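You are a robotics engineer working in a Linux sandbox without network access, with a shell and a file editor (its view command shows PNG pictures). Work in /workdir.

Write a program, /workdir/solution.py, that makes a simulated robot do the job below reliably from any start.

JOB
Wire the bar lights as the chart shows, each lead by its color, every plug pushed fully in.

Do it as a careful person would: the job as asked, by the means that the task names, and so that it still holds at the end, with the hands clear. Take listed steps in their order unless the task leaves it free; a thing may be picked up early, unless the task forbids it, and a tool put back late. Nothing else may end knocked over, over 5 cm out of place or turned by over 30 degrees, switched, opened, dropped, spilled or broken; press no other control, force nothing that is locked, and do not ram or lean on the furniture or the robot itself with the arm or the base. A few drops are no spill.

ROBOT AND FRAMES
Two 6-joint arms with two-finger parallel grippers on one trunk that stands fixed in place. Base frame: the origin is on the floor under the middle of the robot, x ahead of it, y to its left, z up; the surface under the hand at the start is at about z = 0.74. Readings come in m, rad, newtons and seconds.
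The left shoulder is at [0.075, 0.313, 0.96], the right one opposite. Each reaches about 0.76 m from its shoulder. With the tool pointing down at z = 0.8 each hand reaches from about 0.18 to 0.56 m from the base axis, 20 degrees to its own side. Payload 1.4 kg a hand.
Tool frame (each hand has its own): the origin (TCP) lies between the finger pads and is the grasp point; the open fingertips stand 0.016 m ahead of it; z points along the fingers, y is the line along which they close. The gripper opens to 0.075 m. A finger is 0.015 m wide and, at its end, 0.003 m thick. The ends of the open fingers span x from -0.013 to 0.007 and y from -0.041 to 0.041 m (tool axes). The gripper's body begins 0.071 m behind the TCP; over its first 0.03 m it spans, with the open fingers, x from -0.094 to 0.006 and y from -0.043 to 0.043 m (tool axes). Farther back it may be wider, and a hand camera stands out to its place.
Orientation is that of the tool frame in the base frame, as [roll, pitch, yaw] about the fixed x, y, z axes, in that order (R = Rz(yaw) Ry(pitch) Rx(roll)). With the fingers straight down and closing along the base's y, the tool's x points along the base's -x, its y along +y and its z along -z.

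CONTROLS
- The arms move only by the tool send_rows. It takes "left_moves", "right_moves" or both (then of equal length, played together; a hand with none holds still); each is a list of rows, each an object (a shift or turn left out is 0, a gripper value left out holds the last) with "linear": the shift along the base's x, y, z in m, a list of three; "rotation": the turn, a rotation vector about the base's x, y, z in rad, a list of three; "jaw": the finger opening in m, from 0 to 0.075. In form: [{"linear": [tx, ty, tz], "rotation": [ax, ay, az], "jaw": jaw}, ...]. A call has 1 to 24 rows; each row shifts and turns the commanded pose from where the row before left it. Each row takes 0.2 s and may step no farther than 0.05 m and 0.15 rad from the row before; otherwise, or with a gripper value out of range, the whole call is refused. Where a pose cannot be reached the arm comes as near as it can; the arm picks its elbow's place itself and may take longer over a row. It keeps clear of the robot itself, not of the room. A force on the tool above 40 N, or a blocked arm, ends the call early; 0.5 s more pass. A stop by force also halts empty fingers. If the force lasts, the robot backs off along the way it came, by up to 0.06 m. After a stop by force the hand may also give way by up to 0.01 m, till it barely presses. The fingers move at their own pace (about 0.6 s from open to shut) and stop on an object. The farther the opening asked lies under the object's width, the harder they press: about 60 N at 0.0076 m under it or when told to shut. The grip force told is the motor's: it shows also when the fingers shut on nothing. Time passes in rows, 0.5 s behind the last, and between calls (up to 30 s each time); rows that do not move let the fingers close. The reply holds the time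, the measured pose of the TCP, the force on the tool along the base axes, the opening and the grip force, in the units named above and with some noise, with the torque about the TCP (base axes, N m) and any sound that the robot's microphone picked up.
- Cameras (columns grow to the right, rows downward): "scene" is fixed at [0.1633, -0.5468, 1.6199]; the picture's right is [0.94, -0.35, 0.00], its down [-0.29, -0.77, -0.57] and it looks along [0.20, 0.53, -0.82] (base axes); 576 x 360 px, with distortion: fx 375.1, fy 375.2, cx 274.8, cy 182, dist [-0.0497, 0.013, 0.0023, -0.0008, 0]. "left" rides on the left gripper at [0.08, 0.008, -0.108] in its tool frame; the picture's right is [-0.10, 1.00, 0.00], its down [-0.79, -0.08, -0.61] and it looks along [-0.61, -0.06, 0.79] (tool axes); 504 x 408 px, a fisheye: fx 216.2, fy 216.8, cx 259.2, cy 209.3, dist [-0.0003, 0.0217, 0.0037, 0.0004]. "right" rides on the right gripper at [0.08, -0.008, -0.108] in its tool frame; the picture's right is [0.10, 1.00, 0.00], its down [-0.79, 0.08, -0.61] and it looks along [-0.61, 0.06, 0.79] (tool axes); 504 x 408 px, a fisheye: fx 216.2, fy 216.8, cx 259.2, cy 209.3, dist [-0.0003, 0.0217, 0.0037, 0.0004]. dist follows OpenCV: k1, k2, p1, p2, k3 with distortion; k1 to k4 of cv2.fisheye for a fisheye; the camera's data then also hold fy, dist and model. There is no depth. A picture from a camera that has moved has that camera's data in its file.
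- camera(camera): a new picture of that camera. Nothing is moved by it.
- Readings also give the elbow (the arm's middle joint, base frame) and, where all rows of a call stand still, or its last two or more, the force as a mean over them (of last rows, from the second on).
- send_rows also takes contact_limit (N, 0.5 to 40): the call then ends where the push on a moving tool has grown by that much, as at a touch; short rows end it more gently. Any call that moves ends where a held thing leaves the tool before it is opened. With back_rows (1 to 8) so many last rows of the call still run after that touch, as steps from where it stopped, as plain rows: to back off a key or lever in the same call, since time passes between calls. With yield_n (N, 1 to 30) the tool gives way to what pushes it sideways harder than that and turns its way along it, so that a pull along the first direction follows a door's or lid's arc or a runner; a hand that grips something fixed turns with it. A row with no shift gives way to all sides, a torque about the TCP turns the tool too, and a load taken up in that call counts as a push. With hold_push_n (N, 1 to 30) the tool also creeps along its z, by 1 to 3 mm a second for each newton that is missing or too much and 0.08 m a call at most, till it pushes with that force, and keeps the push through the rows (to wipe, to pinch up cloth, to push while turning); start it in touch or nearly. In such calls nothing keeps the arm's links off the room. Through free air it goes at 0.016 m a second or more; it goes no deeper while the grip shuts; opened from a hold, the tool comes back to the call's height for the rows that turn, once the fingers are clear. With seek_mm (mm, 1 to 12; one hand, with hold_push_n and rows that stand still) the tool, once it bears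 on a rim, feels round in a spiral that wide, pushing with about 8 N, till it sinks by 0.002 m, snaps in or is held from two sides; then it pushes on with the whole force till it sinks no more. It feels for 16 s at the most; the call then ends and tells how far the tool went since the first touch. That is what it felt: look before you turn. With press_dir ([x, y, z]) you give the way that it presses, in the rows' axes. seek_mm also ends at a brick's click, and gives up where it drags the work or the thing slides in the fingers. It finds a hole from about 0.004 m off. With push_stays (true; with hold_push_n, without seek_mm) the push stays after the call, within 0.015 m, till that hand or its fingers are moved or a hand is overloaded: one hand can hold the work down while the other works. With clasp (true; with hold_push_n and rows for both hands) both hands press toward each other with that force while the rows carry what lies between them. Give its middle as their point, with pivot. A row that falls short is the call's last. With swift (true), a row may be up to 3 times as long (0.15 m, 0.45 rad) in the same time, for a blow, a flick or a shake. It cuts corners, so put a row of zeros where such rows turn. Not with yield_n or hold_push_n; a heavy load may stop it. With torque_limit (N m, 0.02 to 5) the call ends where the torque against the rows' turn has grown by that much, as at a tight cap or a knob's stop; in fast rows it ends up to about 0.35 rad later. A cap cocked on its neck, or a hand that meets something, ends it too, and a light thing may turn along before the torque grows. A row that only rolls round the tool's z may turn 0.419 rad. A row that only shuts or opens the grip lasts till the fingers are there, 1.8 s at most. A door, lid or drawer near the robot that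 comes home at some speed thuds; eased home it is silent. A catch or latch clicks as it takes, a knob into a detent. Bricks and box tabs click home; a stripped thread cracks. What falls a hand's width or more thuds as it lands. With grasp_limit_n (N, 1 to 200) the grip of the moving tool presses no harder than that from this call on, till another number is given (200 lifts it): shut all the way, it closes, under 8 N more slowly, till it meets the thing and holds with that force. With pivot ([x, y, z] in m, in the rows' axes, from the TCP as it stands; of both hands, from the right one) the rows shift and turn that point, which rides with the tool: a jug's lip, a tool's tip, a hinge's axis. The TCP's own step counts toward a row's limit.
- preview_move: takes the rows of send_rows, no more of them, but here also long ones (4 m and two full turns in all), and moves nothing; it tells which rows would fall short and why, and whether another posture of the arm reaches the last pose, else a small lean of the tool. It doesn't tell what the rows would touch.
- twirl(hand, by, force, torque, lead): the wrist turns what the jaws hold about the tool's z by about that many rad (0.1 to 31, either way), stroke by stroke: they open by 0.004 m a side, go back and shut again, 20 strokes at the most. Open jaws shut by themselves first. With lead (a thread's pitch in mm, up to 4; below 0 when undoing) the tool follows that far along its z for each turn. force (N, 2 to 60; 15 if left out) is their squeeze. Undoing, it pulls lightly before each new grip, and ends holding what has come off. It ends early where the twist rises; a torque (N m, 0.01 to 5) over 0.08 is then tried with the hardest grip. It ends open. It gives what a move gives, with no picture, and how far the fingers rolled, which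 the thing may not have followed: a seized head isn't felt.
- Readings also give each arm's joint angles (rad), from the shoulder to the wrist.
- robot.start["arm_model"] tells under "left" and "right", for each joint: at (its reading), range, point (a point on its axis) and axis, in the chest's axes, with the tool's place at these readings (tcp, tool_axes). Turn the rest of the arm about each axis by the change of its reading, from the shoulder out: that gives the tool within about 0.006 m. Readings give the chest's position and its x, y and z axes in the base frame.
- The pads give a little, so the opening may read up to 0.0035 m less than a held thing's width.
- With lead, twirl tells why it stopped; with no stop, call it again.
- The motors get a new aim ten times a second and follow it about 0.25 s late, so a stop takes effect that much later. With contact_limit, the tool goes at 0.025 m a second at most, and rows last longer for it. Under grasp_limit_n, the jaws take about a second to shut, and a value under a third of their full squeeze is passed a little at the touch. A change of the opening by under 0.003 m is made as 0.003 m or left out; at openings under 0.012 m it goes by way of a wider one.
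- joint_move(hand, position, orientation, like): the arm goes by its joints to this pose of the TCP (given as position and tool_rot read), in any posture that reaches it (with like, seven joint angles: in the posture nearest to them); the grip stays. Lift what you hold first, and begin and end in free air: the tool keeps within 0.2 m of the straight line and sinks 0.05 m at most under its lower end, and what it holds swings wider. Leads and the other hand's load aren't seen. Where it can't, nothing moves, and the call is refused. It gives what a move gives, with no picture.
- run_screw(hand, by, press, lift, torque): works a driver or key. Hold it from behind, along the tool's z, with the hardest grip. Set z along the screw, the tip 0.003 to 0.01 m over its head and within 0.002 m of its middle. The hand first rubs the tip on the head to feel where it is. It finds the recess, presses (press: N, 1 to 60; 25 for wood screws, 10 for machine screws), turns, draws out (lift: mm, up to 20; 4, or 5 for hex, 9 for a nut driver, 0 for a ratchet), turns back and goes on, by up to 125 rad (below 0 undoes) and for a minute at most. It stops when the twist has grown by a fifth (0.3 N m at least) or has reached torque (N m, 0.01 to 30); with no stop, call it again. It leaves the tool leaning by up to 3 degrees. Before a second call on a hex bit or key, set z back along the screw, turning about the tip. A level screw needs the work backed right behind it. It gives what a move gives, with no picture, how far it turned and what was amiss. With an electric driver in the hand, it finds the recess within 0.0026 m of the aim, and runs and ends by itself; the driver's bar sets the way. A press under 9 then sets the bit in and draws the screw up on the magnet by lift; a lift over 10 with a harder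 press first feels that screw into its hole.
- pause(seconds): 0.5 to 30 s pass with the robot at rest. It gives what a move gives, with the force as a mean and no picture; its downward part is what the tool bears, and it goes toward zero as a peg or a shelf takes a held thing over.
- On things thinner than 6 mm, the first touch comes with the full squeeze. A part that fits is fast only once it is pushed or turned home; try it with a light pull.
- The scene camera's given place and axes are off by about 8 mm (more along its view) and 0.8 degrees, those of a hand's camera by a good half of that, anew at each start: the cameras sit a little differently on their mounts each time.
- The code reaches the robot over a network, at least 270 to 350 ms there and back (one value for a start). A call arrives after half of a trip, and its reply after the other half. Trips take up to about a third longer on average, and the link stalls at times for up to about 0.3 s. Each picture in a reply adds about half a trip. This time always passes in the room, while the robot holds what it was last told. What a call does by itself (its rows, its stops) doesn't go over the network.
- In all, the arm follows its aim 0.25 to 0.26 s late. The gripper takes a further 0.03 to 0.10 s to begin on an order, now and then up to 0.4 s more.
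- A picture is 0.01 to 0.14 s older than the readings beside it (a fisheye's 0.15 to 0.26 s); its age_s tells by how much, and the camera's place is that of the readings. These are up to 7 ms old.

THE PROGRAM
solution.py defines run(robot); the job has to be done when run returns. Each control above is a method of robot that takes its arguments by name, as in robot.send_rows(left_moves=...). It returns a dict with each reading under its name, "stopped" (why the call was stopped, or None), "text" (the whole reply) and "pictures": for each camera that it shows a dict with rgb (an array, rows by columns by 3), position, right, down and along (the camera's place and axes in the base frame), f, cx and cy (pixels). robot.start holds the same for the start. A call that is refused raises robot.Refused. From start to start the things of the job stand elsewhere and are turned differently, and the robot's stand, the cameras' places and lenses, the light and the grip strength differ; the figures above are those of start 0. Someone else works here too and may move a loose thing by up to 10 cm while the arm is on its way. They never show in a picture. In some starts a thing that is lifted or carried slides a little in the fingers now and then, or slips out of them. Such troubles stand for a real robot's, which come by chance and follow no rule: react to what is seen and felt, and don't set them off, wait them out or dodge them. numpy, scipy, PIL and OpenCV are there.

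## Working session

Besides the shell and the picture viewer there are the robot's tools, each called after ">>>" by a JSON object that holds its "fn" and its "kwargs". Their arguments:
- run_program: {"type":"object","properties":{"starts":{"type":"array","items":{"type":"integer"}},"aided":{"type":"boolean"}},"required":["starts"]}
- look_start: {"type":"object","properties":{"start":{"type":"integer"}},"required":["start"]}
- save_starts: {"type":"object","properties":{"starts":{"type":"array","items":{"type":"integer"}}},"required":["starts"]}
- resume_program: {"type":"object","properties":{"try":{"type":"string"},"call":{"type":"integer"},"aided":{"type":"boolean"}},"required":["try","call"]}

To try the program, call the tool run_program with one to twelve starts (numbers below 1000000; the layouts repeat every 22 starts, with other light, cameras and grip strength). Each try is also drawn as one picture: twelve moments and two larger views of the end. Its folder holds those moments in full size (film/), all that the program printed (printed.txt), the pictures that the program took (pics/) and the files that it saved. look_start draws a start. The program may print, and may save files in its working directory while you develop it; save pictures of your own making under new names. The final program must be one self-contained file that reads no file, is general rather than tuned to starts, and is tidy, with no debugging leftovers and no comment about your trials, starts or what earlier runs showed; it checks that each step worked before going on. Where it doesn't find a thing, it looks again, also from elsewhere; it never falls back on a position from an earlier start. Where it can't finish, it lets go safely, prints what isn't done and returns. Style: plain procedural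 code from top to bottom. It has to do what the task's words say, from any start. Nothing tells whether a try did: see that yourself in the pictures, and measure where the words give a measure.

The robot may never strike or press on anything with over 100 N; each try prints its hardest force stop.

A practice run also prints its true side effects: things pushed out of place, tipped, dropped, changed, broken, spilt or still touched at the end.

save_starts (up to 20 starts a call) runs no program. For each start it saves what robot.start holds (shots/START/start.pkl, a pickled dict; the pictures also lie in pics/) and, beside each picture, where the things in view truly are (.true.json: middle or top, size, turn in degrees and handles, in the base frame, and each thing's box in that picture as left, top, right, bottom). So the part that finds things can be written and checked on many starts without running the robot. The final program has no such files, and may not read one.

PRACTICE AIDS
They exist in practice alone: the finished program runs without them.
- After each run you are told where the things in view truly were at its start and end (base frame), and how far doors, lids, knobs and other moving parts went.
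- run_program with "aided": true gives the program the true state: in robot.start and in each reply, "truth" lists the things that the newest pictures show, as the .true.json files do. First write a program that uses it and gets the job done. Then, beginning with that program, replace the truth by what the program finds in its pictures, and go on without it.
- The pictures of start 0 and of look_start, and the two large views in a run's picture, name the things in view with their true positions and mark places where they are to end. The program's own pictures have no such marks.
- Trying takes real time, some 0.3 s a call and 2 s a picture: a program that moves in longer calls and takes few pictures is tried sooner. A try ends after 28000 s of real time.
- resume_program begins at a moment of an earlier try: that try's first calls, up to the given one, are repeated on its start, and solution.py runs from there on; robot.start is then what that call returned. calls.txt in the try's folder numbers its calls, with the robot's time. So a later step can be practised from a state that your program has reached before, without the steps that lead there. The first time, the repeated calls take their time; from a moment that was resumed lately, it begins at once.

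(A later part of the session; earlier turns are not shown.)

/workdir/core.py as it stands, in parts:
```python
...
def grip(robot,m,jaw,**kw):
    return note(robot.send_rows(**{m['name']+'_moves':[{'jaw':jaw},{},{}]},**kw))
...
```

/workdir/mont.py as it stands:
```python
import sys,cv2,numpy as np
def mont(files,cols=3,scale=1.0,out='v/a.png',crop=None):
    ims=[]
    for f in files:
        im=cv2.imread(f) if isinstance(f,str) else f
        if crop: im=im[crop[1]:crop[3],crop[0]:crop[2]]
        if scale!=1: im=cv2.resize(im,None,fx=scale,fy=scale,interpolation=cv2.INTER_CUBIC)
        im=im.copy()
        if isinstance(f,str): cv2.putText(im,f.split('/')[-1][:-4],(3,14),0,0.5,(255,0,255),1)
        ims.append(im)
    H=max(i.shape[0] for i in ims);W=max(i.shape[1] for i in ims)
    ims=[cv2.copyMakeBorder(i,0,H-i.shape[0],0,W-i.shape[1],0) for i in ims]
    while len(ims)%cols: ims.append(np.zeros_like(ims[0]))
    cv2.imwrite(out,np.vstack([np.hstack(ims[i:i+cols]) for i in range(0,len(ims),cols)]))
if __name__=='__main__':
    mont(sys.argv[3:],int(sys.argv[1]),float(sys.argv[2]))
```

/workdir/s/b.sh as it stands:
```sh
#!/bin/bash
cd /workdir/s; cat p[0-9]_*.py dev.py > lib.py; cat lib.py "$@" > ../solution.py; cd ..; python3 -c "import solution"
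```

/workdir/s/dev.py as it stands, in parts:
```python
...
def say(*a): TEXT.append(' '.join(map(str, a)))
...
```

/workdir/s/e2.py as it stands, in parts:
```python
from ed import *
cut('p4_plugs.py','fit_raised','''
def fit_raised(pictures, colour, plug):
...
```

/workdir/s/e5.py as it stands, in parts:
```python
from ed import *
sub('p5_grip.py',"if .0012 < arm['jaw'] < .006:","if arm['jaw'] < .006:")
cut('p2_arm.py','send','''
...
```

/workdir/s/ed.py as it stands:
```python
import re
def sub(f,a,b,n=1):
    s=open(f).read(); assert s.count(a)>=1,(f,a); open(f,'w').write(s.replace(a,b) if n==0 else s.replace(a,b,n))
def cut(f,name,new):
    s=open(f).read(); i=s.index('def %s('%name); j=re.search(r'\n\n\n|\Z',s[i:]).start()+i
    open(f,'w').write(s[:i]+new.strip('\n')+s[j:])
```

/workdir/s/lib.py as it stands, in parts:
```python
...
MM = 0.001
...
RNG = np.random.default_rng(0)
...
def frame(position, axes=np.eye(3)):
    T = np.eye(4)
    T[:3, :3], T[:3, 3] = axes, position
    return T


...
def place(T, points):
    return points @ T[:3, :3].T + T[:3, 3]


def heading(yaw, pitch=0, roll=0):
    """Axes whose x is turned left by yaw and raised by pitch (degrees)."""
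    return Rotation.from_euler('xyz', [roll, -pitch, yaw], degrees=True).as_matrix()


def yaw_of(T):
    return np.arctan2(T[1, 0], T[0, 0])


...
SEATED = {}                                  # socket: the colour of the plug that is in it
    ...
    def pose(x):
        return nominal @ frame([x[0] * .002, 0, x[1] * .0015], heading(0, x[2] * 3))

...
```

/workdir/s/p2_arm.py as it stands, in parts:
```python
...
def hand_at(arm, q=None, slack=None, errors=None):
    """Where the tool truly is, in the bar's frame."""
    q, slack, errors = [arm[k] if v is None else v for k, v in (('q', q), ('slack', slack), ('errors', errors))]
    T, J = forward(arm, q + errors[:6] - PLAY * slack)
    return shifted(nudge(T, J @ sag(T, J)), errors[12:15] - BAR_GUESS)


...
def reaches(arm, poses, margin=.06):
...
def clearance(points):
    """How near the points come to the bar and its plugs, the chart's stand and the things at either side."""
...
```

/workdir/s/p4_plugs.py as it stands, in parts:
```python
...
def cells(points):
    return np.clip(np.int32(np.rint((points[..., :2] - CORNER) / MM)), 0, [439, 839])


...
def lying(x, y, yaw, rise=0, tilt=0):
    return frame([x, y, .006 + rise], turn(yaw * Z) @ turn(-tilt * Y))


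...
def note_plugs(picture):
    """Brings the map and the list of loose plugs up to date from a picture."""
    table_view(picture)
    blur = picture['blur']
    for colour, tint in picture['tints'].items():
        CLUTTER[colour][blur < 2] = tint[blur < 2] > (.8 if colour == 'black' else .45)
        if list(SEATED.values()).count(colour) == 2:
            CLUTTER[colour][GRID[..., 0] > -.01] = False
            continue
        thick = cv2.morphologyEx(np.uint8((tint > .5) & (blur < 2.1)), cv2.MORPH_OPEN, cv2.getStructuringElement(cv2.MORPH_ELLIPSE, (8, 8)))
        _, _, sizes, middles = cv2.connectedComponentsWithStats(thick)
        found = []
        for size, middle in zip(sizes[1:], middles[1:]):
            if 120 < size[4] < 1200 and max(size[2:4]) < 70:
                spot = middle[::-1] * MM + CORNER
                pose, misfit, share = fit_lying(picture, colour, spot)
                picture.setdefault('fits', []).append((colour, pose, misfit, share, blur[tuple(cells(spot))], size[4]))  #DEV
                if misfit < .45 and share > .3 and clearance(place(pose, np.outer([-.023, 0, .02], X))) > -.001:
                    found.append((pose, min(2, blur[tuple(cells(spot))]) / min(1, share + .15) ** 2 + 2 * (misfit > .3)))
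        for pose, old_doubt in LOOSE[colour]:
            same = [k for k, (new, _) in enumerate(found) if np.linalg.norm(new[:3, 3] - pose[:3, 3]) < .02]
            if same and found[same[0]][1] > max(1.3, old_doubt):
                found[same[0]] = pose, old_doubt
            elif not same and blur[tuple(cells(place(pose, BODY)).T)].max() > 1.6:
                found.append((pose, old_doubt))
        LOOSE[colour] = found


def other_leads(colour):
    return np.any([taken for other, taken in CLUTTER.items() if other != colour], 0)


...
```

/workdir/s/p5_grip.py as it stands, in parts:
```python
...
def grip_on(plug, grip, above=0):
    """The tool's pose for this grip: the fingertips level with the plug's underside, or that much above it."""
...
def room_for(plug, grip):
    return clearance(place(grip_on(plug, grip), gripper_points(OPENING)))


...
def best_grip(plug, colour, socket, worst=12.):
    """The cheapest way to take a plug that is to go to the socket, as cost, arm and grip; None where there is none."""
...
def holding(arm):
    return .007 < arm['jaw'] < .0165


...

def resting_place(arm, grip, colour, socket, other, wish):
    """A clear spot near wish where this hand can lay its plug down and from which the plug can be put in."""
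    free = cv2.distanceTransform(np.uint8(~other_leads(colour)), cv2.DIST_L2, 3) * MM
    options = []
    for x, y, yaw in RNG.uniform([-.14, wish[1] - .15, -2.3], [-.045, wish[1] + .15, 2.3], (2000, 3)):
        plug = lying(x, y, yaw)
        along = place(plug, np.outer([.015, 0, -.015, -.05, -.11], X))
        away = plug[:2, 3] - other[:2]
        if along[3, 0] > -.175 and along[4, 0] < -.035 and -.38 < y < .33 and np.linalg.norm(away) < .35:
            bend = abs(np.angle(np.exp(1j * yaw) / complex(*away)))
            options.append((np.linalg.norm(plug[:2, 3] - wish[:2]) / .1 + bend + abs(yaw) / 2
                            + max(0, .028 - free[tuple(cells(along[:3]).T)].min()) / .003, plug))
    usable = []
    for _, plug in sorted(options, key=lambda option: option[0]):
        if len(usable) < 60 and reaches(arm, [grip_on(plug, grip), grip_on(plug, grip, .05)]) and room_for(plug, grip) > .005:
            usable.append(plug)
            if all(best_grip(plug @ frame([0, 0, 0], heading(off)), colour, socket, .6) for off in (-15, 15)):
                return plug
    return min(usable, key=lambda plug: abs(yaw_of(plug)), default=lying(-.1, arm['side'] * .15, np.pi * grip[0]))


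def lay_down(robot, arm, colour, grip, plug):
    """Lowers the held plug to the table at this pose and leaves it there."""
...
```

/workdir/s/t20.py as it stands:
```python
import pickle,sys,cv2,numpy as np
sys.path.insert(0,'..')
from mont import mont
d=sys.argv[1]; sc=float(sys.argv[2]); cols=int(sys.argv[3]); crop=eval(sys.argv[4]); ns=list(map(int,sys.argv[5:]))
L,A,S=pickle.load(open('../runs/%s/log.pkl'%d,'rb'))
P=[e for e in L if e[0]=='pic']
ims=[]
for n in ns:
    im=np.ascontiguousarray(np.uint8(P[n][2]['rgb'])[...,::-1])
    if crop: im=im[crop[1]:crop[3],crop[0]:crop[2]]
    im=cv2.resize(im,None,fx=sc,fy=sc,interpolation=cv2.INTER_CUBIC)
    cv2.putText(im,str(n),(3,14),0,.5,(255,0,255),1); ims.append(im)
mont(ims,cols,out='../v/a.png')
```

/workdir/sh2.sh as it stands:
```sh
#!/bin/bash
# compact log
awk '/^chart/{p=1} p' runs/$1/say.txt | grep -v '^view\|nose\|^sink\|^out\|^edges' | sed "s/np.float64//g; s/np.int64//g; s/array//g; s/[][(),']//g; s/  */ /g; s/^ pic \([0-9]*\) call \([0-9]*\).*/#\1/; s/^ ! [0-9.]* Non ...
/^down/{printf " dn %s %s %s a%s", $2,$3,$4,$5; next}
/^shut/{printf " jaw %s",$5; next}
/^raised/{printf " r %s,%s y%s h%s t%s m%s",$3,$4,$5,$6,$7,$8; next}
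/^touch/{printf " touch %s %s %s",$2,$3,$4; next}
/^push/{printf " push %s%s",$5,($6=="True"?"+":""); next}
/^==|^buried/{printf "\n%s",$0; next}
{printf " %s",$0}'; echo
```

View /workdir/runs/035_start29/film.png

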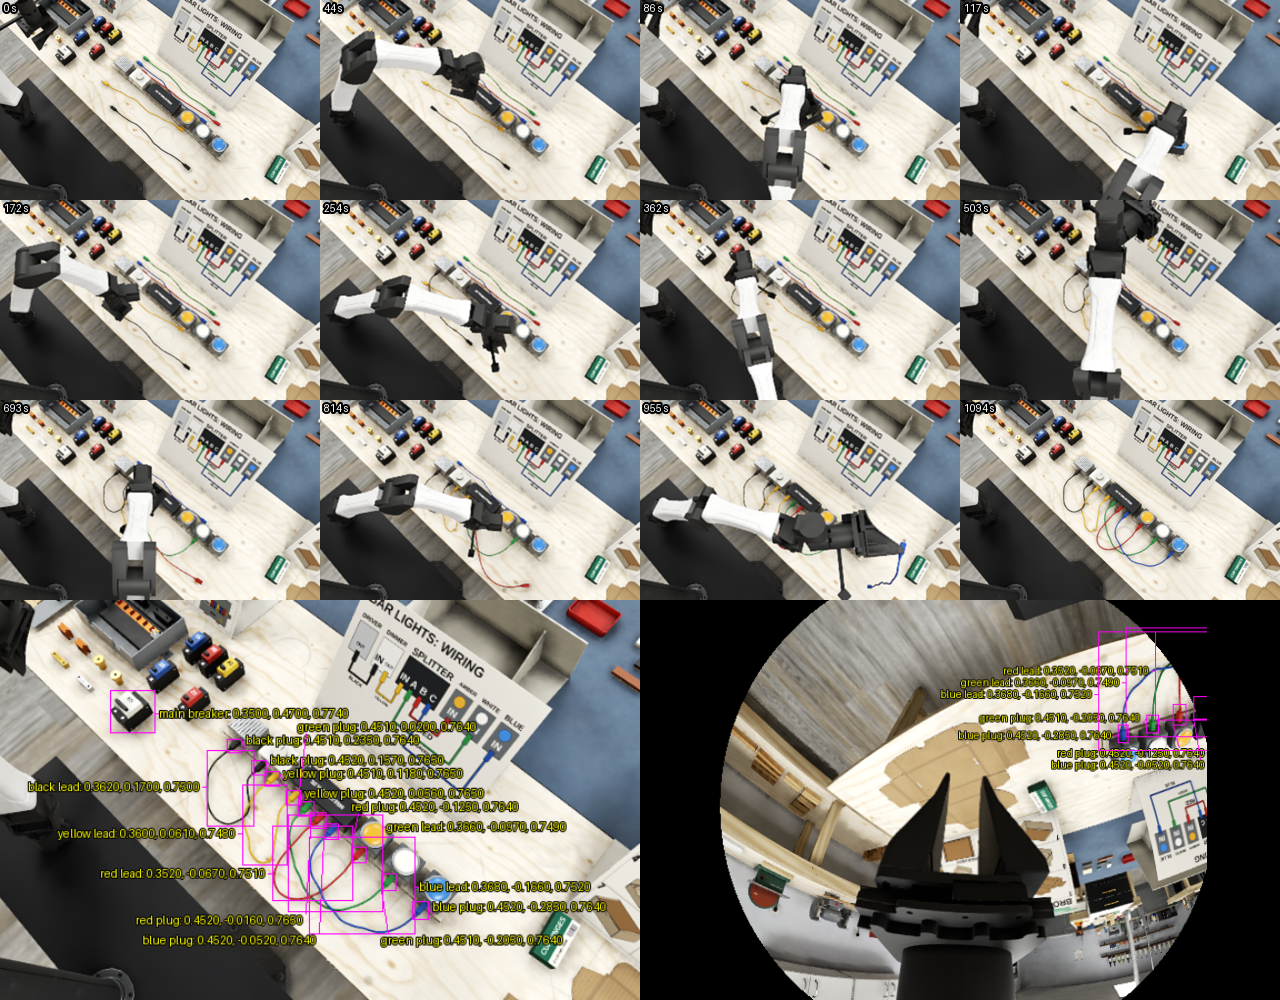

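```bash
cd /workdir/s; cat > e6.py <<'EOF'
from ed import *
sub('p4_plugs.py',"""                if misfit < .45 and share > .3 and clearance(place(pose, np.outer([-.023, 0, .02], X))) > -.001:
""","""                twice = any(np.linalg.norm(pose[:3, 3] - other[:3, 3]) < .01 for other, _ in found)
                in_the_open = clearance(place(pose, np.outer([-.023, 0, .02], X))) > -.001
                if misfit < .45 and share > .3 and in_the_open and not twice:
""")
cut('p5_grip.py','resting_place','''
def resting_place(arm, grip, colour, socket, other, wish):
    """A clear spot near wish where this hand can lay its plug down and from which the plug can be put in."""
    free = cv2.distanceTransform(np.uint8(~other_leads(colour)), cv2.DIST_L2, 3) * MM
    tether = .35 if colour in SEATED.values() else .48          # a loose lead may be dragged along
    options, usable = [], []
    for x, y, yaw in RNG.uniform([-.14, wish[1] - .15, -2.3], [-.045, wish[1] + .15, 2.3], (2000, 3)):
        plug = lying(x, y, yaw)
        along = place(plug, np.outer([.015, 0, -.015, -.05, -.11], X))
        away = complex(*plug[:2, 3] - other[:2])
        if along[3, 0] > -.175 and along[4, 0] < -.035 and -.38 < y < .33 and abs(away) < tether:
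            bend = np.angle(away / np.exp(1j * yaw))
            cost = np.linalg.norm(plug[:2, 3] - wish[:2]) / .1 + abs(bend) + abs(yaw) / 2
            cost += max(0, .028 - free[tuple(cells(along[:3]).T)].min()) / .003
            options.append((cost, plug, .7 * np.degrees(bend) * (abs(away) > .28)))     # a stretched cord turns its plug back
    for _, plug, spring in sorted(options, key=lambda option: option[0]):
        if len(usable) < 80 and reaches(arm, [grip_on(plug, grip), grip_on(plug, grip, .05)]) and room_for(plug, grip) > .005:
            usable.append(plug)
            if all(best_grip(plug @ frame([0, 0, 0], heading(off)), colour, socket, .6) for off in (spring + 12, spring - 12)):
                return plug
    return min(usable, key=lambda plug: abs(yaw_of(plug)), default=lying(-.1, arm['side'] * .15, np.pi * grip[0]))
''')
EOF
python3 e6.py; cat > x2.py <<'EOF'

_send = send
DROPS = []
DICE = np.random.default_rng(int(time.time() * 1e3) % 2 ** 31)
def send(robot, arm, rows):
    if holding(arm) and len(rows) > 5 and len(DROPS) < 5 and not any('jaw' in r for r in rows) and DICE.random() < .3:
        k = DICE.integers(1, len(rows))
        z = hand_at(arm)[2, 3] + sum(r.get('linear', [0, 0, 0])[2] for r in rows[:k])
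        if z > .05:
            _send(robot, arm, rows[:k] + [{'jaw': .04}]); _send(robot, arm, [{'jaw': 0}])
            DROPS.append(1); say('DROP', hand_at(arm)[:3, 3] * 1e3); arm['cut short'] = True
            return
    _send(robot, arm, rows)
EOF
./b.sh x2.py
```

```text
(no output)
```

>>> {"fn": "run_program", "kwargs": {"starts": [36,37,38,39,40,41,42,43], "aided": true}}

```text
start 36: the program ran to its end; ended at 4492 s after 1541 calls; force stops 2, the hardest at 40 N; side effects: none; picture: runs/036_start36/film.png
truly, at the start (base frame, m): black lead middle [0.396, 0.067, 0.744]; black plug middle [0.441, 0.253, 0.746], turned -71.0 degrees; black plug middle [0.357, -0.119, 0.746], turned -146.0 degrees; yellow lead middle [0.432, 0.069, 0.743]; yellow plug middle [0.389, 0.255, 0.746], turned -27.0 degrees; yellow plug middle [0.458, -0.12, 0.746], turned -71.0 degrees; green lead middle [0.669, 0.106, 0.743]; green plug middle [0.696, 0.296, 0.746], turned 163.0 degrees; green plug middle [0.637, -0.083, 0.75], turned 13.0 degrees; red lead middle [0.641, -0.035, 0.743]; red plug middle [0.649, 0.156, 0.746], turned -25.0 degrees; red plug middle [0.657, -0.225, 0.746], turned -6.0 degrees; blue lead middle [0.625, 0.028, 0.743]; blue plug middle [0.611, 0.219, 0.746], turned -63.0 degrees; blue plug middle [0.639, -0.163, 0.746], turned -38.0 degrees; brown mailer left front ear middle [0.377, -0.543, 0.741], turned to -0.0 degrees (shut 90.0, open 0.0)
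truly, at the end (base frame, m): black lead middle [0.352, 0.251, 0.721]; black plug middle [0.498, 0.285, 0.765], turned 107.0 degrees; black plug middle [0.28, 0.234, 0.587], turned -153.0 degrees; yellow lead middle [0.376, 0.224, 0.749]; yellow plug middle [0.501, 0.168, 0.765], turned -90.0 degrees; green lead middle [0.416, -0.043, 0.749]; green plug middle [0.502, 0.07, 0.764], turned 21.0 degrees; green plug middle [0.501, -0.155, 0.764], turned -176.0 degrees; red lead middle [0.404, -0.037, 0.761]; red plug middle [0.501, -0.074, 0.764], turned 88.0 degrees; red plug middle [0.501, 0.034, 0.765], turned 90.0 degrees; blue lead middle [0.419, -0.124, 0.754]; blue plug middle [0.502, -0.235, 0.765], turned 17.0 degrees; blue plug middle [0.502, -0.002, 0.765], turned 151.0 degrees; main breaker middle [0.4, 0.52, 0.774], turned -90.0 degrees; brown mailer left front ear middle [0.377, -0.543, 0.741], turned to -0.0 degrees (shut 90.0, open 0.0)
truly, parts that move: brown mailer left front ear turns from 90 (shut) to 0 (open) degrees: -0 at the start, -0 to -0 on the way, -0 at the end; brown mailer left inner wall turns from 90 (shut) to 0 (open) degrees: 0 at the start, 0 to 0 on the way, 0 at the end
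Not done: no plug is home in dimmer IN, splitter IN
seated 8 takes 31 pushes 9

start 37: the program ran to its end; ended at 3140 s after 1158 calls; force stops 0; side effects: none; picture: runs/036_start37/film.png
truly, at the start (base frame, m): black lead middle [0.397, -0.053, 0.743]; black plug middle [0.389, 0.137, 0.746], turned -37.0 degrees; black plug middle [0.376, -0.241, 0.746], turned -57.0 degrees; yellow lead middle [0.429, 0.076, 0.744]; yellow plug middle [0.491, 0.256, 0.746], turned -146.0 degrees; yellow plug middle [0.356, -0.1, 0.746], turned -83.0 degrees; green lead middle [0.678, 0.059, 0.743]; green plug middle [0.704, 0.25, 0.746], turned 5.0 degrees; green plug middle [0.655, -0.131, 0.746], turned 1.0 degrees; red lead middle [0.618, -0.111, 0.743]; red plug middle [0.62, 0.081, 0.746], turned -45.0 degrees; red plug middle [0.615, -0.302, 0.746], turned -27.0 degrees; blue lead middle [0.64, -0.006, 0.743]; blue plug middle [0.633, 0.186, 0.746], turned -50.0 degrees; blue plug middle [0.647, -0.197, 0.746], turned -15.0 degrees; main breaker middle [0.4, 0.47, 0.774], turned -90.0 degrees
truly, at the end (base frame, m): black lead middle [0.415, 0.168, 0.752]; black plug middle [0.502, 0.235, 0.764], turned -11.0 degrees; black plug middle [0.502, 0.158, 0.765], turned -115.0 degrees; yellow lead middle [0.366, 0.139, 0.741]; yellow plug middle [0.5, 0.118, 0.766], turned 108.0 degrees; yellow plug middle [0.283, 0.147, 0.621], turned -141.0 degrees; green lead middle [0.416, -0.093, 0.749]; green plug middle [0.501, 0.02, 0.764], turned 2.0 degrees; green plug middle [0.502, -0.205, 0.764], turned 171.0 degrees; red lead middle [0.402, -0.071, 0.75]; red plug middle [0.502, -0.125, 0.765], turned 28.0 degrees; red plug middle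 [0.502, -0.016, 0.765], turned 173.0 degrees; blue lead middle [0.421, -0.156, 0.755]; blue plug middle [0.502, -0.052, 0.765], turned 92.0 degrees; blue plug middle [0.502, -0.285, 0.765], turned 168.0 degrees; main breaker middle [0.4, 0.47, 0.774], turned -90.0 degrees
truly, parts that move: brown mailer left front ear turns from 90 (shut) to 0 (open) degrees: -0 at the start, -0 to -0 on the way, -0 at the end; brown mailer left inner wall turns from 90 (shut) to 0 (open) degrees: 0 at the start, 0 to 0 on the way, 0 at the end; brown mailer front wall turns from 90 (shut) to 0 (open) degrees: 0 at the start, 0 to 0 on the way, 0 at the end; brown mailer left outer wall turns from 90 (shut) to 0 (open) degrees: -0 at the start, -0 to -0 on the way, -0 at the end; brown mailer left wall top turns from 90 (shut) to 0 (open) degrees: -0 at the start, -0 to -0 on the way, -0 at the end; brown mailer left lid wing turns from 90 (shut) to 0 (open) degrees: 0 at the start, 0 to 0 on the way, 0 at the end
Not done: no plug is home in splitter IN
seated 9 takes 29 pushes 15

start 38: the program ran to its end; ended at 1316 s after 575 calls; force stops 0; side effects: none; picture: runs/036_start38/film.png
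truly, at the start (base frame, m): black lead middle [0.4, -0.023, 0.743]; black plug middle [0.445, 0.163, 0.746], turned -44.0 degrees; black plug middle [0.355, -0.21, 0.746], turned -22.0 degrees; yellow lead middle [0.424, -0.103, 0.743]; yellow plug middle [0.439, 0.088, 0.746], turned -44.0 degrees; yellow plug middle [0.408, -0.294, 0.746], turned -62.0 degrees; green lead middle [0.56, -0.01, 0.743]; green plug middle [0.545, 0.18, 0.746], turned -63.0 degrees; green plug middle [0.592, -0.198, 0.746], turned 42.0 degrees; red lead middle [0.584, -0.093, 0.745]; red plug middle [0.59, 0.092, 0.746], turned -79.0 degrees; red plug middle [0.546, -0.279, 0.746], turned -37.0 degrees; blue lead middle [0.578, -0.058, 0.744]; blue plug middle [0.594, 0.128, 0.746], turned -155.0 degrees; blue plug middle [0.536, -0.244, 0.746], turned -47.0 degrees; main breaker middle [0.35, 0.47, 0.774], turned -90.0 degrees
truly, at the end (base frame, m): black lead middle [0.354, 0.178, 0.747]; black plug middle [0.452, 0.235, 0.765], turned -62.0 degrees; black plug middle [0.452, 0.158, 0.764], turned -155.0 degrees; yellow lead middle [0.349, 0.082, 0.751]; yellow plug middle [0.451, 0.118, 0.765], turned 165.0 degrees; yellow plug middle [0.452, 0.056, 0.765], turned 96.0 degrees; green lead middle [0.366, -0.095, 0.75]; green plug middle [0.451, -0.205, 0.764], turned -1.0 degrees; green plug middle [0.451, 0.02, 0.764], turned -179.0 degrees; red lead middle [0.356, -0.06, 0.748]; red plug middle [0.452, -0.016, 0.765], turned 1.0 degrees; red plug middle [0.452, -0.125, 0.764], turned 171.0 degrees; blue lead middle [0.367, -0.167, 0.753]; blue plug middle [0.452, -0.052, 0.764], turned 11.0 degrees; blue plug middle [0.452, -0.285, 0.764], turned 147.0 degrees; brown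 mailer left front ear middle [0.327, -0.593, 0.741], turned to -0.0 degrees (shut 90.0, open 0.0)
truly, parts that move: brown mailer left front ear turns from 90 (shut) to 0 (open) degrees: -0 at the start, -0 to -0 on the way, -0 at the end; brown mailer left inner wall turns from 90 (shut) to 0 (open) degrees: 0 at the start, 0 to 0 on the way, 0 at the end
All ten plugs are home.
seated 10 takes 22 pushes 11

start 39: the program ran to its end; ended at 1133 s after 483 calls; force stops 0; side effects: none; picture: runs/036_start39/film.png
truly, at the start (base frame, m): black lead middle [0.361, 0.017, 0.744]; black plug middle [0.368, 0.209, 0.746], turned 95.0 degrees; black plug middle [0.355, -0.174, 0.746], turned 111.0 degrees; yellow lead middle [0.372, -0.038, 0.743]; yellow plug middle [0.311, 0.144, 0.746], turned -24.0 degrees; yellow plug middle [0.424, -0.222, 0.746], turned -49.0 degrees; red lead middle [0.566, -0.082, 0.743]; red plug middle [0.587, 0.108, 0.746], turned -51.0 degrees; red plug middle [0.544, -0.273, 0.746], turned -33.0 degrees; blue lead middle [0.624, -0.008, 0.743]; blue plug middle [0.622, 0.184, 0.746], turned -52.0 degrees; blue plug middle [0.626, -0.2, 0.746], turned -17.0 degrees; main breaker middle [0.35, 0.47, 0.774], turned -90.0 degrees; thumb nut middle [0.385, 0.57, 0.756], turned -90.0 degrees; blue breaker middle [0.46, 0.49, 0.774], turned -90.0 degrees; neutral bar middle [0.325, 0.625, 0.748], turned -90.0 degrees
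truly, at the end (base frame, m): black lead middle [0.353, 0.19, 0.751]; black plug middle [0.451, 0.235, 0.764], turned -15.0 degrees; black plug middle [0.452, 0.158, 0.764], turned -90.0 degrees; yellow lead middle [0.353, 0.099, 0.749]; yellow plug middle [0.451, 0.118, 0.764], turned 19.0 degrees; yellow plug middle [0.451, 0.056, 0.764], turned -156.0 degrees; green lead middle [0.366, -0.091, 0.749]; green plug middle [0.451, 0.02, 0.764], turned 0.0 degrees; green plug middle [0.452, -0.205, 0.764], turned 157.0 degrees; red lead middle [0.351, -0.073, 0.75]; red plug middle [0.451, -0.125, 0.764], turned -2.0 degrees; red plug middle [0.452, -0.016, 0.765], turned -177.0 degrees; blue lead middle [0.367, -0.166, 0.753]; blue plug middle [0.451, -0.052, 0.764], turned 26.0 degrees; blue plug middle [0.451, -0.285, 0.764], turned -163.0 degrees; main breaker middle [0.35, 0.47, 0.774], turned -90.0 degrees
truly, parts that move: brown mailer left front ear turns from 90 (shut) to 0 (open) degrees: -0 at the start, -0 to -0 on the way, -0 at the end; brown mailer left inner wall turns from 90 (shut) to 0 (open) degrees: 0 at the start, 0 to 0 on the way, 0 at the end; brown mailer left wall top turns from 90 (shut) to 0 (open) degrees: -0 at the start, -0 to -0 on the way, -0 at the end; brown mailer left outer wall turns from 90 (shut) to 0 (open) degrees: -0 at the start, -0 to -0 on the way, -0 at the end; brown mailer front wall turns from 90 (shut) to 0 (open) degrees: 0 at the start, 0 to 0 on the way, 0 at the end; brown mailer left lid wing turns from 90 (shut) to 0 (open) degrees: 0 at the start, 0 to 0 on the way, 0 at the end; brown mailer left back ear turns from 90 (shut) to 0 (open) degrees: 0 at the start, 0 to 0 on the way, 0 at the end
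All ten plugs are home.
seated 10 takes 15 pushes 11

start 40: the program ran to its end; ended at 2261 s after 867 calls; force stops 0; side effects: none; picture: runs/036_start40/film.png
truly, at the start (base frame, m): black lead middle [0.422, 0.116, 0.743]; black plug middle [0.395, 0.306, 0.746], turned 38.0 degrees; black plug middle [0.449, -0.073, 0.746], turned 36.0 degrees; yellow lead middle [0.43, -0.137, 0.743]; yellow plug middle [0.412, 0.054, 0.746], turned 12.0 degrees; yellow plug middle [0.446, -0.328, 0.746], turned 39.0 degrees; green lead middle [0.552, 0.029, 0.744]; green plug middle [0.549, 0.221, 0.746], turned -175.0 degrees; green plug middle [0.563, -0.162, 0.746], turned -38.0 degrees; red lead middle [0.544, -0.037, 0.744]; red plug middle [0.548, -0.229, 0.746], turned -131.0 degrees; blue lead middle [0.586, -0.109, 0.743]; blue plug middle [0.588, 0.083, 0.746], turned -43.0 degrees; blue plug middle [0.583, -0.301, 0.746], turned -16.0 degrees; brown mailer left front ear middle [0.327, -0.593, 0.741], turned to -0.0 degrees (shut 90.0, open 0.0); brown mailer left inner wall middle [0.403, -0.529, 0.741], turned to 0.0 degrees (shut 90.0, open 0.0)
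truly, at the end (base frame, m): black lead middle [0.365, 0.158, 0.749]; black plug middle [0.452, 0.235, 0.765], turned -89.0 degrees; black plug middle [0.452, 0.158, 0.765], turned 175.0 degrees; yellow lead middle [0.309, 0.134, 0.727]; yellow plug middle [0.452, 0.118, 0.765], turned -7.0 degrees; yellow plug middle [0.232, 0.126, 0.596], turned -131.0 degrees; green lead middle [0.365, -0.096, 0.754]; green plug middle [0.452, -0.205, 0.764], turned -90.0 degrees; green plug middle [0.451, 0.02, 0.764], turned -90.0 degrees; red lead middle [0.353, -0.083, 0.75]; red plug middle [0.451, -0.125, 0.764], turned -59.0 degrees; red plug middle [0.452, -0.016, 0.765], turned -44.0 degrees; blue lead middle [0.369, -0.169, 0.754]; blue plug middle [0.452, -0.052, 0.765], turned 90.0 degrees; blue plug middle [0.452, -0.285, 0.764], turned 90.0 degrees; main breaker middle [0.35, 0.47, 0.774], turned -90.0 degrees
truly, parts that move: brown mailer left front ear turns from 90 (shut) to 0 (open) degrees: -0 at the start, -0 to -0 on the way, -0 at the end; brown mailer left inner wall turns from 90 (shut) to 0 (open) degrees: 0 at the start, 0 to 0 on the way, 0 at the end; brown mailer left wall top turns from 90 (shut) to 0 (open) degrees: -0 at the start, -0 to -0 on the way, -0 at the end; brown mailer left outer wall turns from 90 (shut) to 0 (open) degrees: -0 at the start, -0 to -0 on the way, -0 at the end; brown mailer left lid wing turns from 90 (shut) to 0 (open) degrees: 0 at the start, 0 to 0 on the way, 0 at the end; brown mailer left back ear turns from 90 (shut) to 0 (open) degrees: 0 at the start, 0 to 0 on the way, 0 at the end
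Not done: no plug is home in splitter IN
seated 9 takes 20 pushes 10

start 41: the program ran to its end; ended at 1092 s after 474 calls; force stops 0; side effects: none; picture: runs/036_start41/film.png
truly, at the start (base frame, m): black lead middle [0.333, 0.01, 0.743]; black plug middle [0.319, 0.201, 0.746], turned -26.0 degrees; black plug middle [0.347, -0.181, 0.746], turned -5.0 degrees; yellow lead middle [0.401, 0.026, 0.743]; yellow plug middle [0.412, 0.218, 0.746], turned -43.0 degrees; yellow plug middle [0.389, -0.165, 0.746], turned -61.0 degrees; green lead middle [0.548, 0.069, 0.743]; green plug middle [0.57, 0.26, 0.746], turned -43.0 degrees; red lead middle [0.573, -0.027, 0.744]; blue lead middle [0.598, -0.066, 0.743]; blue plug middle [0.577, 0.124, 0.746], turned -44.0 degrees; blue plug middle [0.619, -0.257, 0.746], turned -23.0 degrees; brown mailer left front ear middle [0.327, -0.593, 0.741], turned to -0.0 degrees (shut 90.0, open 0.0); brown mailer left inner wall middle [0.403, -0.529, 0.741], turned to 0.0 degrees (shut 90.0, open 0.0); brown mailer left wall top middle [0.403, -0.557, 0.741], turned to -0.0 degrees (shut 90.0, open 0.0); brown mailer left outer wall middle [0.403, -0.586, 0.741], turned to -0.0 degrees (shut 90.0, open 0.0)
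truly, at the end (base frame, m): black lead middle [0.349, 0.2, 0.753]; black plug middle [0.452, 0.235, 0.764], turned -90.0 degrees; black plug middle [0.452, 0.158, 0.765], turned -90.0 degrees; yellow lead middle [0.349, 0.089, 0.751]; yellow plug middle [0.452, 0.118, 0.765], turned -48.0 degrees; yellow plug middle [0.451, 0.056, 0.765], turned 169.0 degrees; green lead middle [0.367, -0.091, 0.749]; green plug middle [0.451, 0.02, 0.764], turned 6.0 degrees; green plug middle [0.452, -0.205, 0.764], turned 173.0 degrees; red lead middle [0.352, -0.064, 0.75]; red plug middle [0.452, -0.016, 0.764], turned 8.0 degrees; red plug middle [0.452, -0.125, 0.765], turned 178.0 degrees; blue lead middle [0.367, -0.17, 0.752]; blue plug middle [0.451, -0.285, 0.764], turned 3.0 degrees; blue plug middle [0.452, -0.052, 0.764], turned 154.0 degrees; main breaker middle [0.35, 0.47, 0.774], turned -90.0 degrees
truly, parts that move: brown mailer left front ear turns from 90 (shut) to 0 (open) degrees: -0 at the start, -0 to -0 on the way, -0 at the end; brown mailer left inner wall turns from 90 (shut) to 0 (open) degrees: 0 at the start, 0 to 0 on the way, 0 at the end; brown mailer left wall top turns from 90 (shut) to 0 (open) degrees: -0 at the start, -0 to -0 on the way, -0 at the end; brown mailer left outer wall turns from 90 (shut) to 0 (open) degrees: -0 at the start, -0 to -0 on the way, -0 at the end; brown mailer front wall turns from 90 (shut) to 0 (open) degrees: 0 at the start, 0 to 0 on the way, 0 at the end
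All ten plugs are home.
seated 10 takes 14 pushes 12

start 42: the program ran to its end; ended at 1019 s after 441 calls; force stops 0; side effects: none; picture: runs/036_start42/film.png
truly, at the start (base frame, m): black lead middle [0.393, 0.131, 0.743]; black plug middle [0.419, 0.321, 0.746], turned -38.0 degrees; black plug middle [0.367, -0.058, 0.746], turned -17.0 degrees; yellow lead middle [0.439, -0.126, 0.743]; yellow plug middle [0.423, 0.066, 0.746], turned -28.0 degrees; yellow plug middle [0.454, -0.317, 0.746], turned -28.0 degrees; green lead middle [0.621, 0.094, 0.743]; green plug middle [0.644, 0.285, 0.746], turned -20.0 degrees; green plug middle [0.598, -0.096, 0.746], turned 39.0 degrees; red lead middle [0.57, -0.044, 0.743]; red plug middle [0.569, 0.146, 0.746], turned -99.0 degrees; blue lead middle [0.604, -0.096, 0.744]; blue plug middle [0.541, 0.079, 0.746], turned -58.0 degrees; blue plug middle [0.608, -0.285, 0.746], turned -39.0 degrees; brown mailer left front ear middle [0.327, -0.593, 0.741], turned to -0.0 degrees (shut 90.0, open 0.0); brown mailer left inner wall middle [0.403, -0.529, 0.741], turned to 0.0 degrees (shut 90.0, open 0.0)
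truly, at the end (base frame, m): black lead middle [0.35, 0.194, 0.749]; black plug middle [0.452, 0.235, 0.765], turned 1.0 degrees; black plug middle [0.452, 0.158, 0.764], turned 177.0 degrees; yellow lead middle [0.349, 0.087, 0.751]; yellow plug middle [0.452, 0.118, 0.765], turned -85.0 degrees; yellow plug middle [0.452, 0.056, 0.765], turned -150.0 degrees; green lead middle [0.366, -0.091, 0.752]; green plug middle [0.452, 0.02, 0.764], turned 7.0 degrees; green plug middle [0.451, -0.205, 0.764], turned -176.0 degrees; red lead middle [0.352, -0.072, 0.749]; red plug middle [0.452, -0.125, 0.765], turned 36.0 degrees; red plug middle [0.452, -0.016, 0.764], turned -165.0 degrees; blue lead middle [0.368, -0.173, 0.749]; blue plug middle [0.452, -0.285, 0.764], turned 9.0 degrees; blue plug middle [0.452, -0.052, 0.764], turned 177.0 degrees; main breaker middle [0.35, 0.47, 0.774], turned -90.0 degrees
truly, parts that move: brown mailer left front ear turns from 90 (shut) to 0 (open) degrees: -0 at the start, -0 to -0 on the way, -0 at the end; brown mailer left inner wall turns from 90 (shut) to 0 (open) degrees: 0 at the start, 0 to 0 on the way, 0 at the end; brown mailer left wall top turns from 90 (shut) to 0 (open) degrees: -0 at the start, -0 to -0 on the way, -0 at the end; brown mailer left outer wall turns from 90 (shut) to 0 (open) degrees: -0 at the start, -0 to -0 on the way, -0 at the end
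All ten plugs are home.
seated 10 takes 14 pushes 11

start 43: the program ran to its end; ended at 2703 s after 1038 calls; force stops 3, the hardest at 46 N; side effects: none; picture: runs/036_start43/film.png
truly, at the start (base frame, m): black lead middle [0.361, -0.001, 0.743]; black plug middle [0.366, 0.191, 0.746], turned -32.0 degrees; black plug middle [0.357, -0.192, 0.746], turned -10.0 degrees; yellow lead middle [0.381, -0.158, 0.743]; yellow plug middle [0.417, 0.03, 0.746], turned -50.0 degrees; yellow plug middle [0.346, -0.347, 0.746], turned -68.0 degrees; green lead middle [0.571, -0.103, 0.744]; green plug middle [0.573, 0.089, 0.746], turned -7.0 degrees; green plug middle [0.578, -0.294, 0.746], turned -86.0 degrees; red lead middle [0.559, -0.218, 0.745]; red plug middle [0.546, -0.029, 0.747], turned -77.0 degrees; blue lead middle [0.597, -0.008, 0.744]; blue plug middle [0.639, 0.179, 0.746], turned -54.0 degrees; main breaker middle [0.35, 0.37, 0.774], turned -90.0 degrees; thumb nut middle [0.385, 0.47, 0.756], turned -90.0 degrees; neutral bar middle [0.325, 0.525, 0.748], turned -90.0 degrees
truly, at the end (base frame, m): black lead middle [0.372, 0.083, 0.752]; black plug middle [0.452, 0.135, 0.765], turned 8.0 degrees; black plug middle [0.451, 0.058, 0.766], turned -90.0 degrees; yellow lead middle [0.313, 0.039, 0.727]; yellow plug middle [0.452, 0.018, 0.765], turned 10.0 degrees; yellow plug middle [0.233, 0.039, 0.599], turned -132.0 degrees; green lead middle [0.365, -0.196, 0.754]; green plug middle [0.452, -0.305, 0.764], turned -12.0 degrees; green plug middle [0.452, -0.08, 0.764], turned -170.0 degrees; red lead middle [0.352, -0.162, 0.752]; red plug middle [0.452, -0.225, 0.765], turned -162.0 degrees; red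 plug middle [0.452, -0.116, 0.764], turned 1.0 degrees; blue lead middle [0.368, -0.267, 0.752]; blue plug middle [0.451, -0.152, 0.764], turned -6.0 degrees; blue plug middle [0.452, -0.385, 0.765], turned -177.0 degrees; main breaker middle [0.35, 0.37, 0.774], turned -90.0 degrees
truly, parts that move: brown mailer left front ear turns from 90 (shut) to 0 (open) degrees: -0 at the start, -0 to -0 on the way, -0 at the end; brown mailer left inner wall turns from 90 (shut) to 0 (open) degrees: 0 at the start, 0 to 0 on the way, 0 at the end; brown mailer left wall top turns from 90 (shut) to 0 (open) degrees: -0 at the start, -0 to -0 on the way, -0 at the end; brown mailer left outer wall turns from 90 (shut) to 0 (open) degrees: -0 at the start, -0 to -0 on the way, -0 at the end; brown mailer left back ear turns from 90 (shut) to 0 (open) degrees: 0 at the start, 0 to 0 on the way, 0 at the end; brown mailer left lid wing turns from 90 (shut) to 0 (open) degrees: 0 at the start, 0 to 0 on the way, 0 at the end
Not done: no plug is home in splitter IN
seated 9 takes 28 pushes 9
```

```bash
cd /workdir; for s in 36 37 38 39 40 41 42 43; do echo "--- $s"; ./sh2.sh 036_start$s | sed 's/ r [-0-9.,]* y[-0-9.]*//; s/! [0-9.]* None right hand out of reach.*rad/OOR/; s/#[0-9]* //g; s/ h[-0-9.]* t[-0-9.]* m[0-9.]*//; s/dn [-0-9. ]* a[0-9.]*//g; s/ [0-9.]* \(left\|right\) [01] [0-9]* [-0-9]*//g' | grep 'DROP' | cut -c1-200; done; cd s; python3 t20.py 036_start40 1.0 3 None 60 61 62 75 76 77;  ../sh2.sh 036_start40 2>/dev/null | head -0
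```

```text
--- 36
== yellow -128.6 227. 100.0 -56.9 -152. -86.0  jaw 0.0111 held -0.3 0.1 -3.1 DROP -58.9 137.2 96.8 touch 17.5 -6.1 7.9 held 0. 0. 0. #39
== yellow -49. 223.9 64.0 -70.3 -144.6 -66.0  jaw 0.0107 DROP -52.9 214.3 54.2 #45
== yellow -50. 227.4 63.0 -70.3 -144.6 -66.0  jaw 0.0111 held -0. 0.2 -1.8 touch 4.4 -0.3 -0. !snap DROP -11.9 136.7 40.7 push 18.0+ #51
== yellow -81.2 -146.1 -78.0  jaw 0.0107 !thud DROP -119. 52.6 175.5 held 0. 0. 0. #54
== yellow -128.8 -102.2 -30.0  jaw 0.0111 DROP -189.9 38. 225.9 held 0. 0. 0.  jaw 0.003 tug left 0 30 0 -134.3 93.1 6. 54.3 55.3 0. 0.003  jaw 0.0033 tug left 0 30 0 -132.5 141.5 6. 52.5 53.2 0. 0.00
--- 37
== yellow -163.4 -115.2 -65.0  jaw 0.0109 held -0.8 -1.1 0.4 DROP -61.2 75.8 100.  touch 18.5 -4.5 9.6 held 0. 0. 0. #43
== yellow -60.6 58.7 45.0  jaw 0.0112 held 0.3 0. 4.5 DROP -62.8 74.5 100.8 touch 12.6 0.1 8.5 held 0. 0. 0. #48
== yellow -59.6 56.1 47.0  jaw 0.0109 !thud DROP -141.6 31.9 178.6 held 0. 0. 0. #51
== yellow -151.2 -32.9 -14.0  jaw 0.0109 !thud DROP -188.1 40.3 222.2 held 0. 0. 0.  jaw 0.0017 tug left 0 30 0 -90.7 132.8 6. 10.7 5.7 0. 0.0017  jaw 0.0017 tug left 0 30 0 -139.8 125.6 6. 59.8 21.7 
== black -127.2 159.3 89.0 -138.7 -223.9 -112.0  jaw 0.0109 rest -74.5 203. 56.0 DROP -97.7 184.8 60.2 #113
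--- 38
== yellow -78.9 -150. -66.0  jaw 0.0106 held -1.6 -2.5 10.  touch 6. 0.5 0.1  ! 290.7 stopped in row 17 left hand: the arm was blocked hand on something outside; the commanded pose is now the measured
== black -19.5 182.1 73.0 -109.5 -186.4 -110.0  jaw 0.0108 DROP -48.4 167.1 101.2 held 0. 0. 0. #48
== black -32.7 238.8 68.0 -95.6 -137.1 -106.0  jaw 0.011 held 1.9 2.4 4.7 touch 8.9 -0.3 -1. !snap DROP -12.5 254.3 35.  push 15.6+ #54
== black -82.3 -70.8 -80.0  jaw 0.011 held 0.2 0.2 0.1 DROP -13.3 175.2 43.5 touch 21.5 -2.3 9.8 held 0. 0. 0. #62
== black -32.7 170.2 25.0  jaw 0.011 !thud DROP -149.5 144.1 193.8 held 0. 0. 0. #67
--- 39
== yellow -65.3 -151.7 -68.0  jaw 0.0108 held -0.9 -1.1 1.  touch 3.5 0.7 0.9 !snap DROP -12. 76.7 44.2 push 18.5+ #44
== black -149.3 -56.4 -90.0  jaw 0.011 DROP -76.3 170.5 140.1 held 0. 0. 0. #56
== black -55.4 155.9 79.0  jaw 0.011 DROP -126.9 142.1 171.5 held 0. 0. 0. #60
== black -70.7 80.8 55.0  jaw 0.0108 DROP -165.6 133.5 208.4 held 0. 0. 0. #64
== black -102.8 7.1 5.0  jaw 0.011 DROP -88.7 161.7 150.  held 0. 0. 0. #69
--- 40
== yellow -79.5 -151.3 -60.0  jaw 0.011 !thud DROP -171.6 38. 209.1 held 0. 0. 0. DRIFT 0.1 0.8 1.2 0.6 1.7 0.6  jaw 0.0017 tug left 0 30 0 -125.1 121.1 6. 45.1 21.9 0. 0.0017  jaw 0.0014 tug left 0 3
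== black -69.1 325.8 99.0 -15.9 -50.1 -83.0  jaw 0.011 held -0.7 -1. -0.3 DROP -14.4 255.5 42.3 touch 19.1 0.9 6.3 held 0. 0. 0. #96
== black -29.2 275.1 15.0 -9.4 -75.3 -84.0  jaw 0.0154 DROP -41.5 231.2 88.5 held 0. 0. 0. #101
== blue 125.3 100.1 88.0 116.8 -281.8 -91.0  jaw 0.011 over 120.4 -79.7 528.4 -95. -350. 0. 0.7 0.7 0.2 !thud DROP 121.9 -231. 331.3 #130
== blue 127. -27.1 109.0  jaw 0.0107 DROP 116.8 -41.4 37.9 DRIFT 0.1 1. 0.8 0.9 1.5 0.6 #146
--- 41
== yellow -79.2 -152.2 -66.0  jaw 0.0109 DROP -85.5 -140. 51.4 #43
== yellow -83.8 -149.4 -62.0  jaw 0.0109 held -2.1 -2.6 0.7 touch 7.3 0. -0.5 !snap DROP -7.6 77.7 43.4 push 17.9+ #48
== black -129. 233.2 63.0 -117.8 -146.2 -84.0  jaw 0.0112 held 0.2 0.2 1.  touch 4.8 0.3 0.6  ! 405.6 stopped in row 1 left hand: the arm was blocked hand on something outside; the commanded pose is n
== black -31.4 290.4 39.0 -158.8 -54.5 -91.0  jaw 0.0109 DROP -45.1 223.2 131.2 held 0. 0. 0. #65
--- 42
== yellow -41.1 84.7 93.0 -9.4 -296.8 -86.0  jaw 0.0107 DROP -39.4 74.2 43.6 #36
== yellow -39.6 86.6 91.0 -9.4 -296.8 -86.0  jaw 0.0108 held 0.1 0.3 -0.8 !thud DROP -64.5 139.9 100.8 touch 16.9 -5. 2.9 held 0. 0. 0. #42
== yellow -43.5 164.7 22.0 -71. -151.1 -61.0  jaw 0.011 DROP -56.9 159.8 58.  #45
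== yellow -46.4 173.4 33.0 -71. -151.1 -61.0  jaw 0.0108 held -1.6 -2.1 2.9 touch 1.9 1. 1.6  ! 339.9 stopped in row 19 left hand: the arm was blocked hand on something outside; the commanded pose is 
== black -46.5 341.4 81.0 -96. -41.8 -97.0  jaw 0.011 !thud DROP -61.3 186.2 127.3 held 0. 0. 0. #60
--- 43
== yellow -127. -156.9 -73.0  jaw 0.0109 !thud DROP -193.8 35.1 218.8 held 0. 0. 0.  jaw 0.002 tug left 0 30 0 -128.2 123.4 6. 48.2 29. 0. 0.002  ! 539.5 None "left hand out of reach approached as far
== black -98.8 303.5 91.0 -109.7 -79. -91.0  jaw 0.0109 DROP -89.4 259.7 67.  held 0. 0. 0. #74
== black -114.8 -63.8 -83.0  jaw 0.0109 DROP -187.3 150.4 222.2 held 0. 0. 0. #84
== black -147.6 18. -4.0  ! 739.8 None "left hand out of reach approached as far as the arm can: row 3 row 3: the arm would meet the robots body; short by 0.011 m and 0.017 rad"  ! 741.1 None "left ha
== red 80.5 89.6 103.0 80.2 -290.2 -95.0  jaw 0.0109 over 75.5 -116.6 521.4 -95. -350. 0. 0.8 0.6 0.2 !thud DROP 75.2 -4.9 408.1 #113
```

View /workdir/runs/036_start40/film/11_2261s.png

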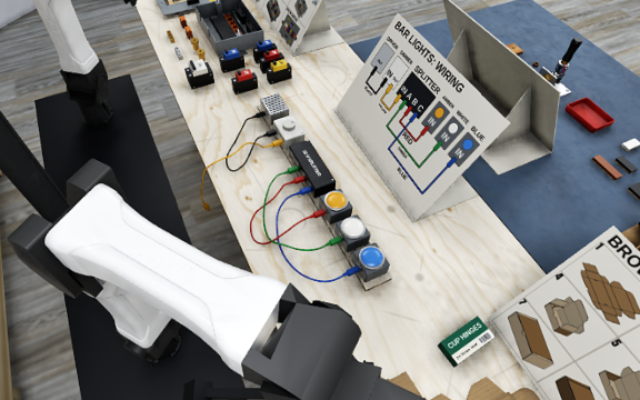

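```bash
cd /workdir; cat runs/03[2356]_*/say.txt | grep '^out' | awk '{print $4}' | sort -n | uniq -c | tr '\n' ';'; echo; grep -n '^out driver\|pop\|^tug\|pic.*call' runs/036_start36/say.txt | grep -B2 -A1 'out driver\|pop' | cut -c1-120 | tail -40; cat runs/03[235]_*/say.txt | grep '^out' | awk '$4>0.7 || $5<.85' | head -20
```

```text
      7 -3.0;      7 -2.5;     25 -2.0;     67 -1.5;    207 -1.0;    134 -0.5;     52 0.0;      4 0.5;      1 2.0;
778:  pic 466 call 1532 left
779:  pic 467 call 1534 left
781:out driver OUT 2.0 1.0
783:  pic 468 call 1536 left
out driver OUT -3.0 0.0
out dimmer IN -3.0 0.0
out splitter A -3.0 0.0
out splitter B -3.0 0.0
out amber IN -3.0 0.0
out dimmer OUT -3.0 0.0
```

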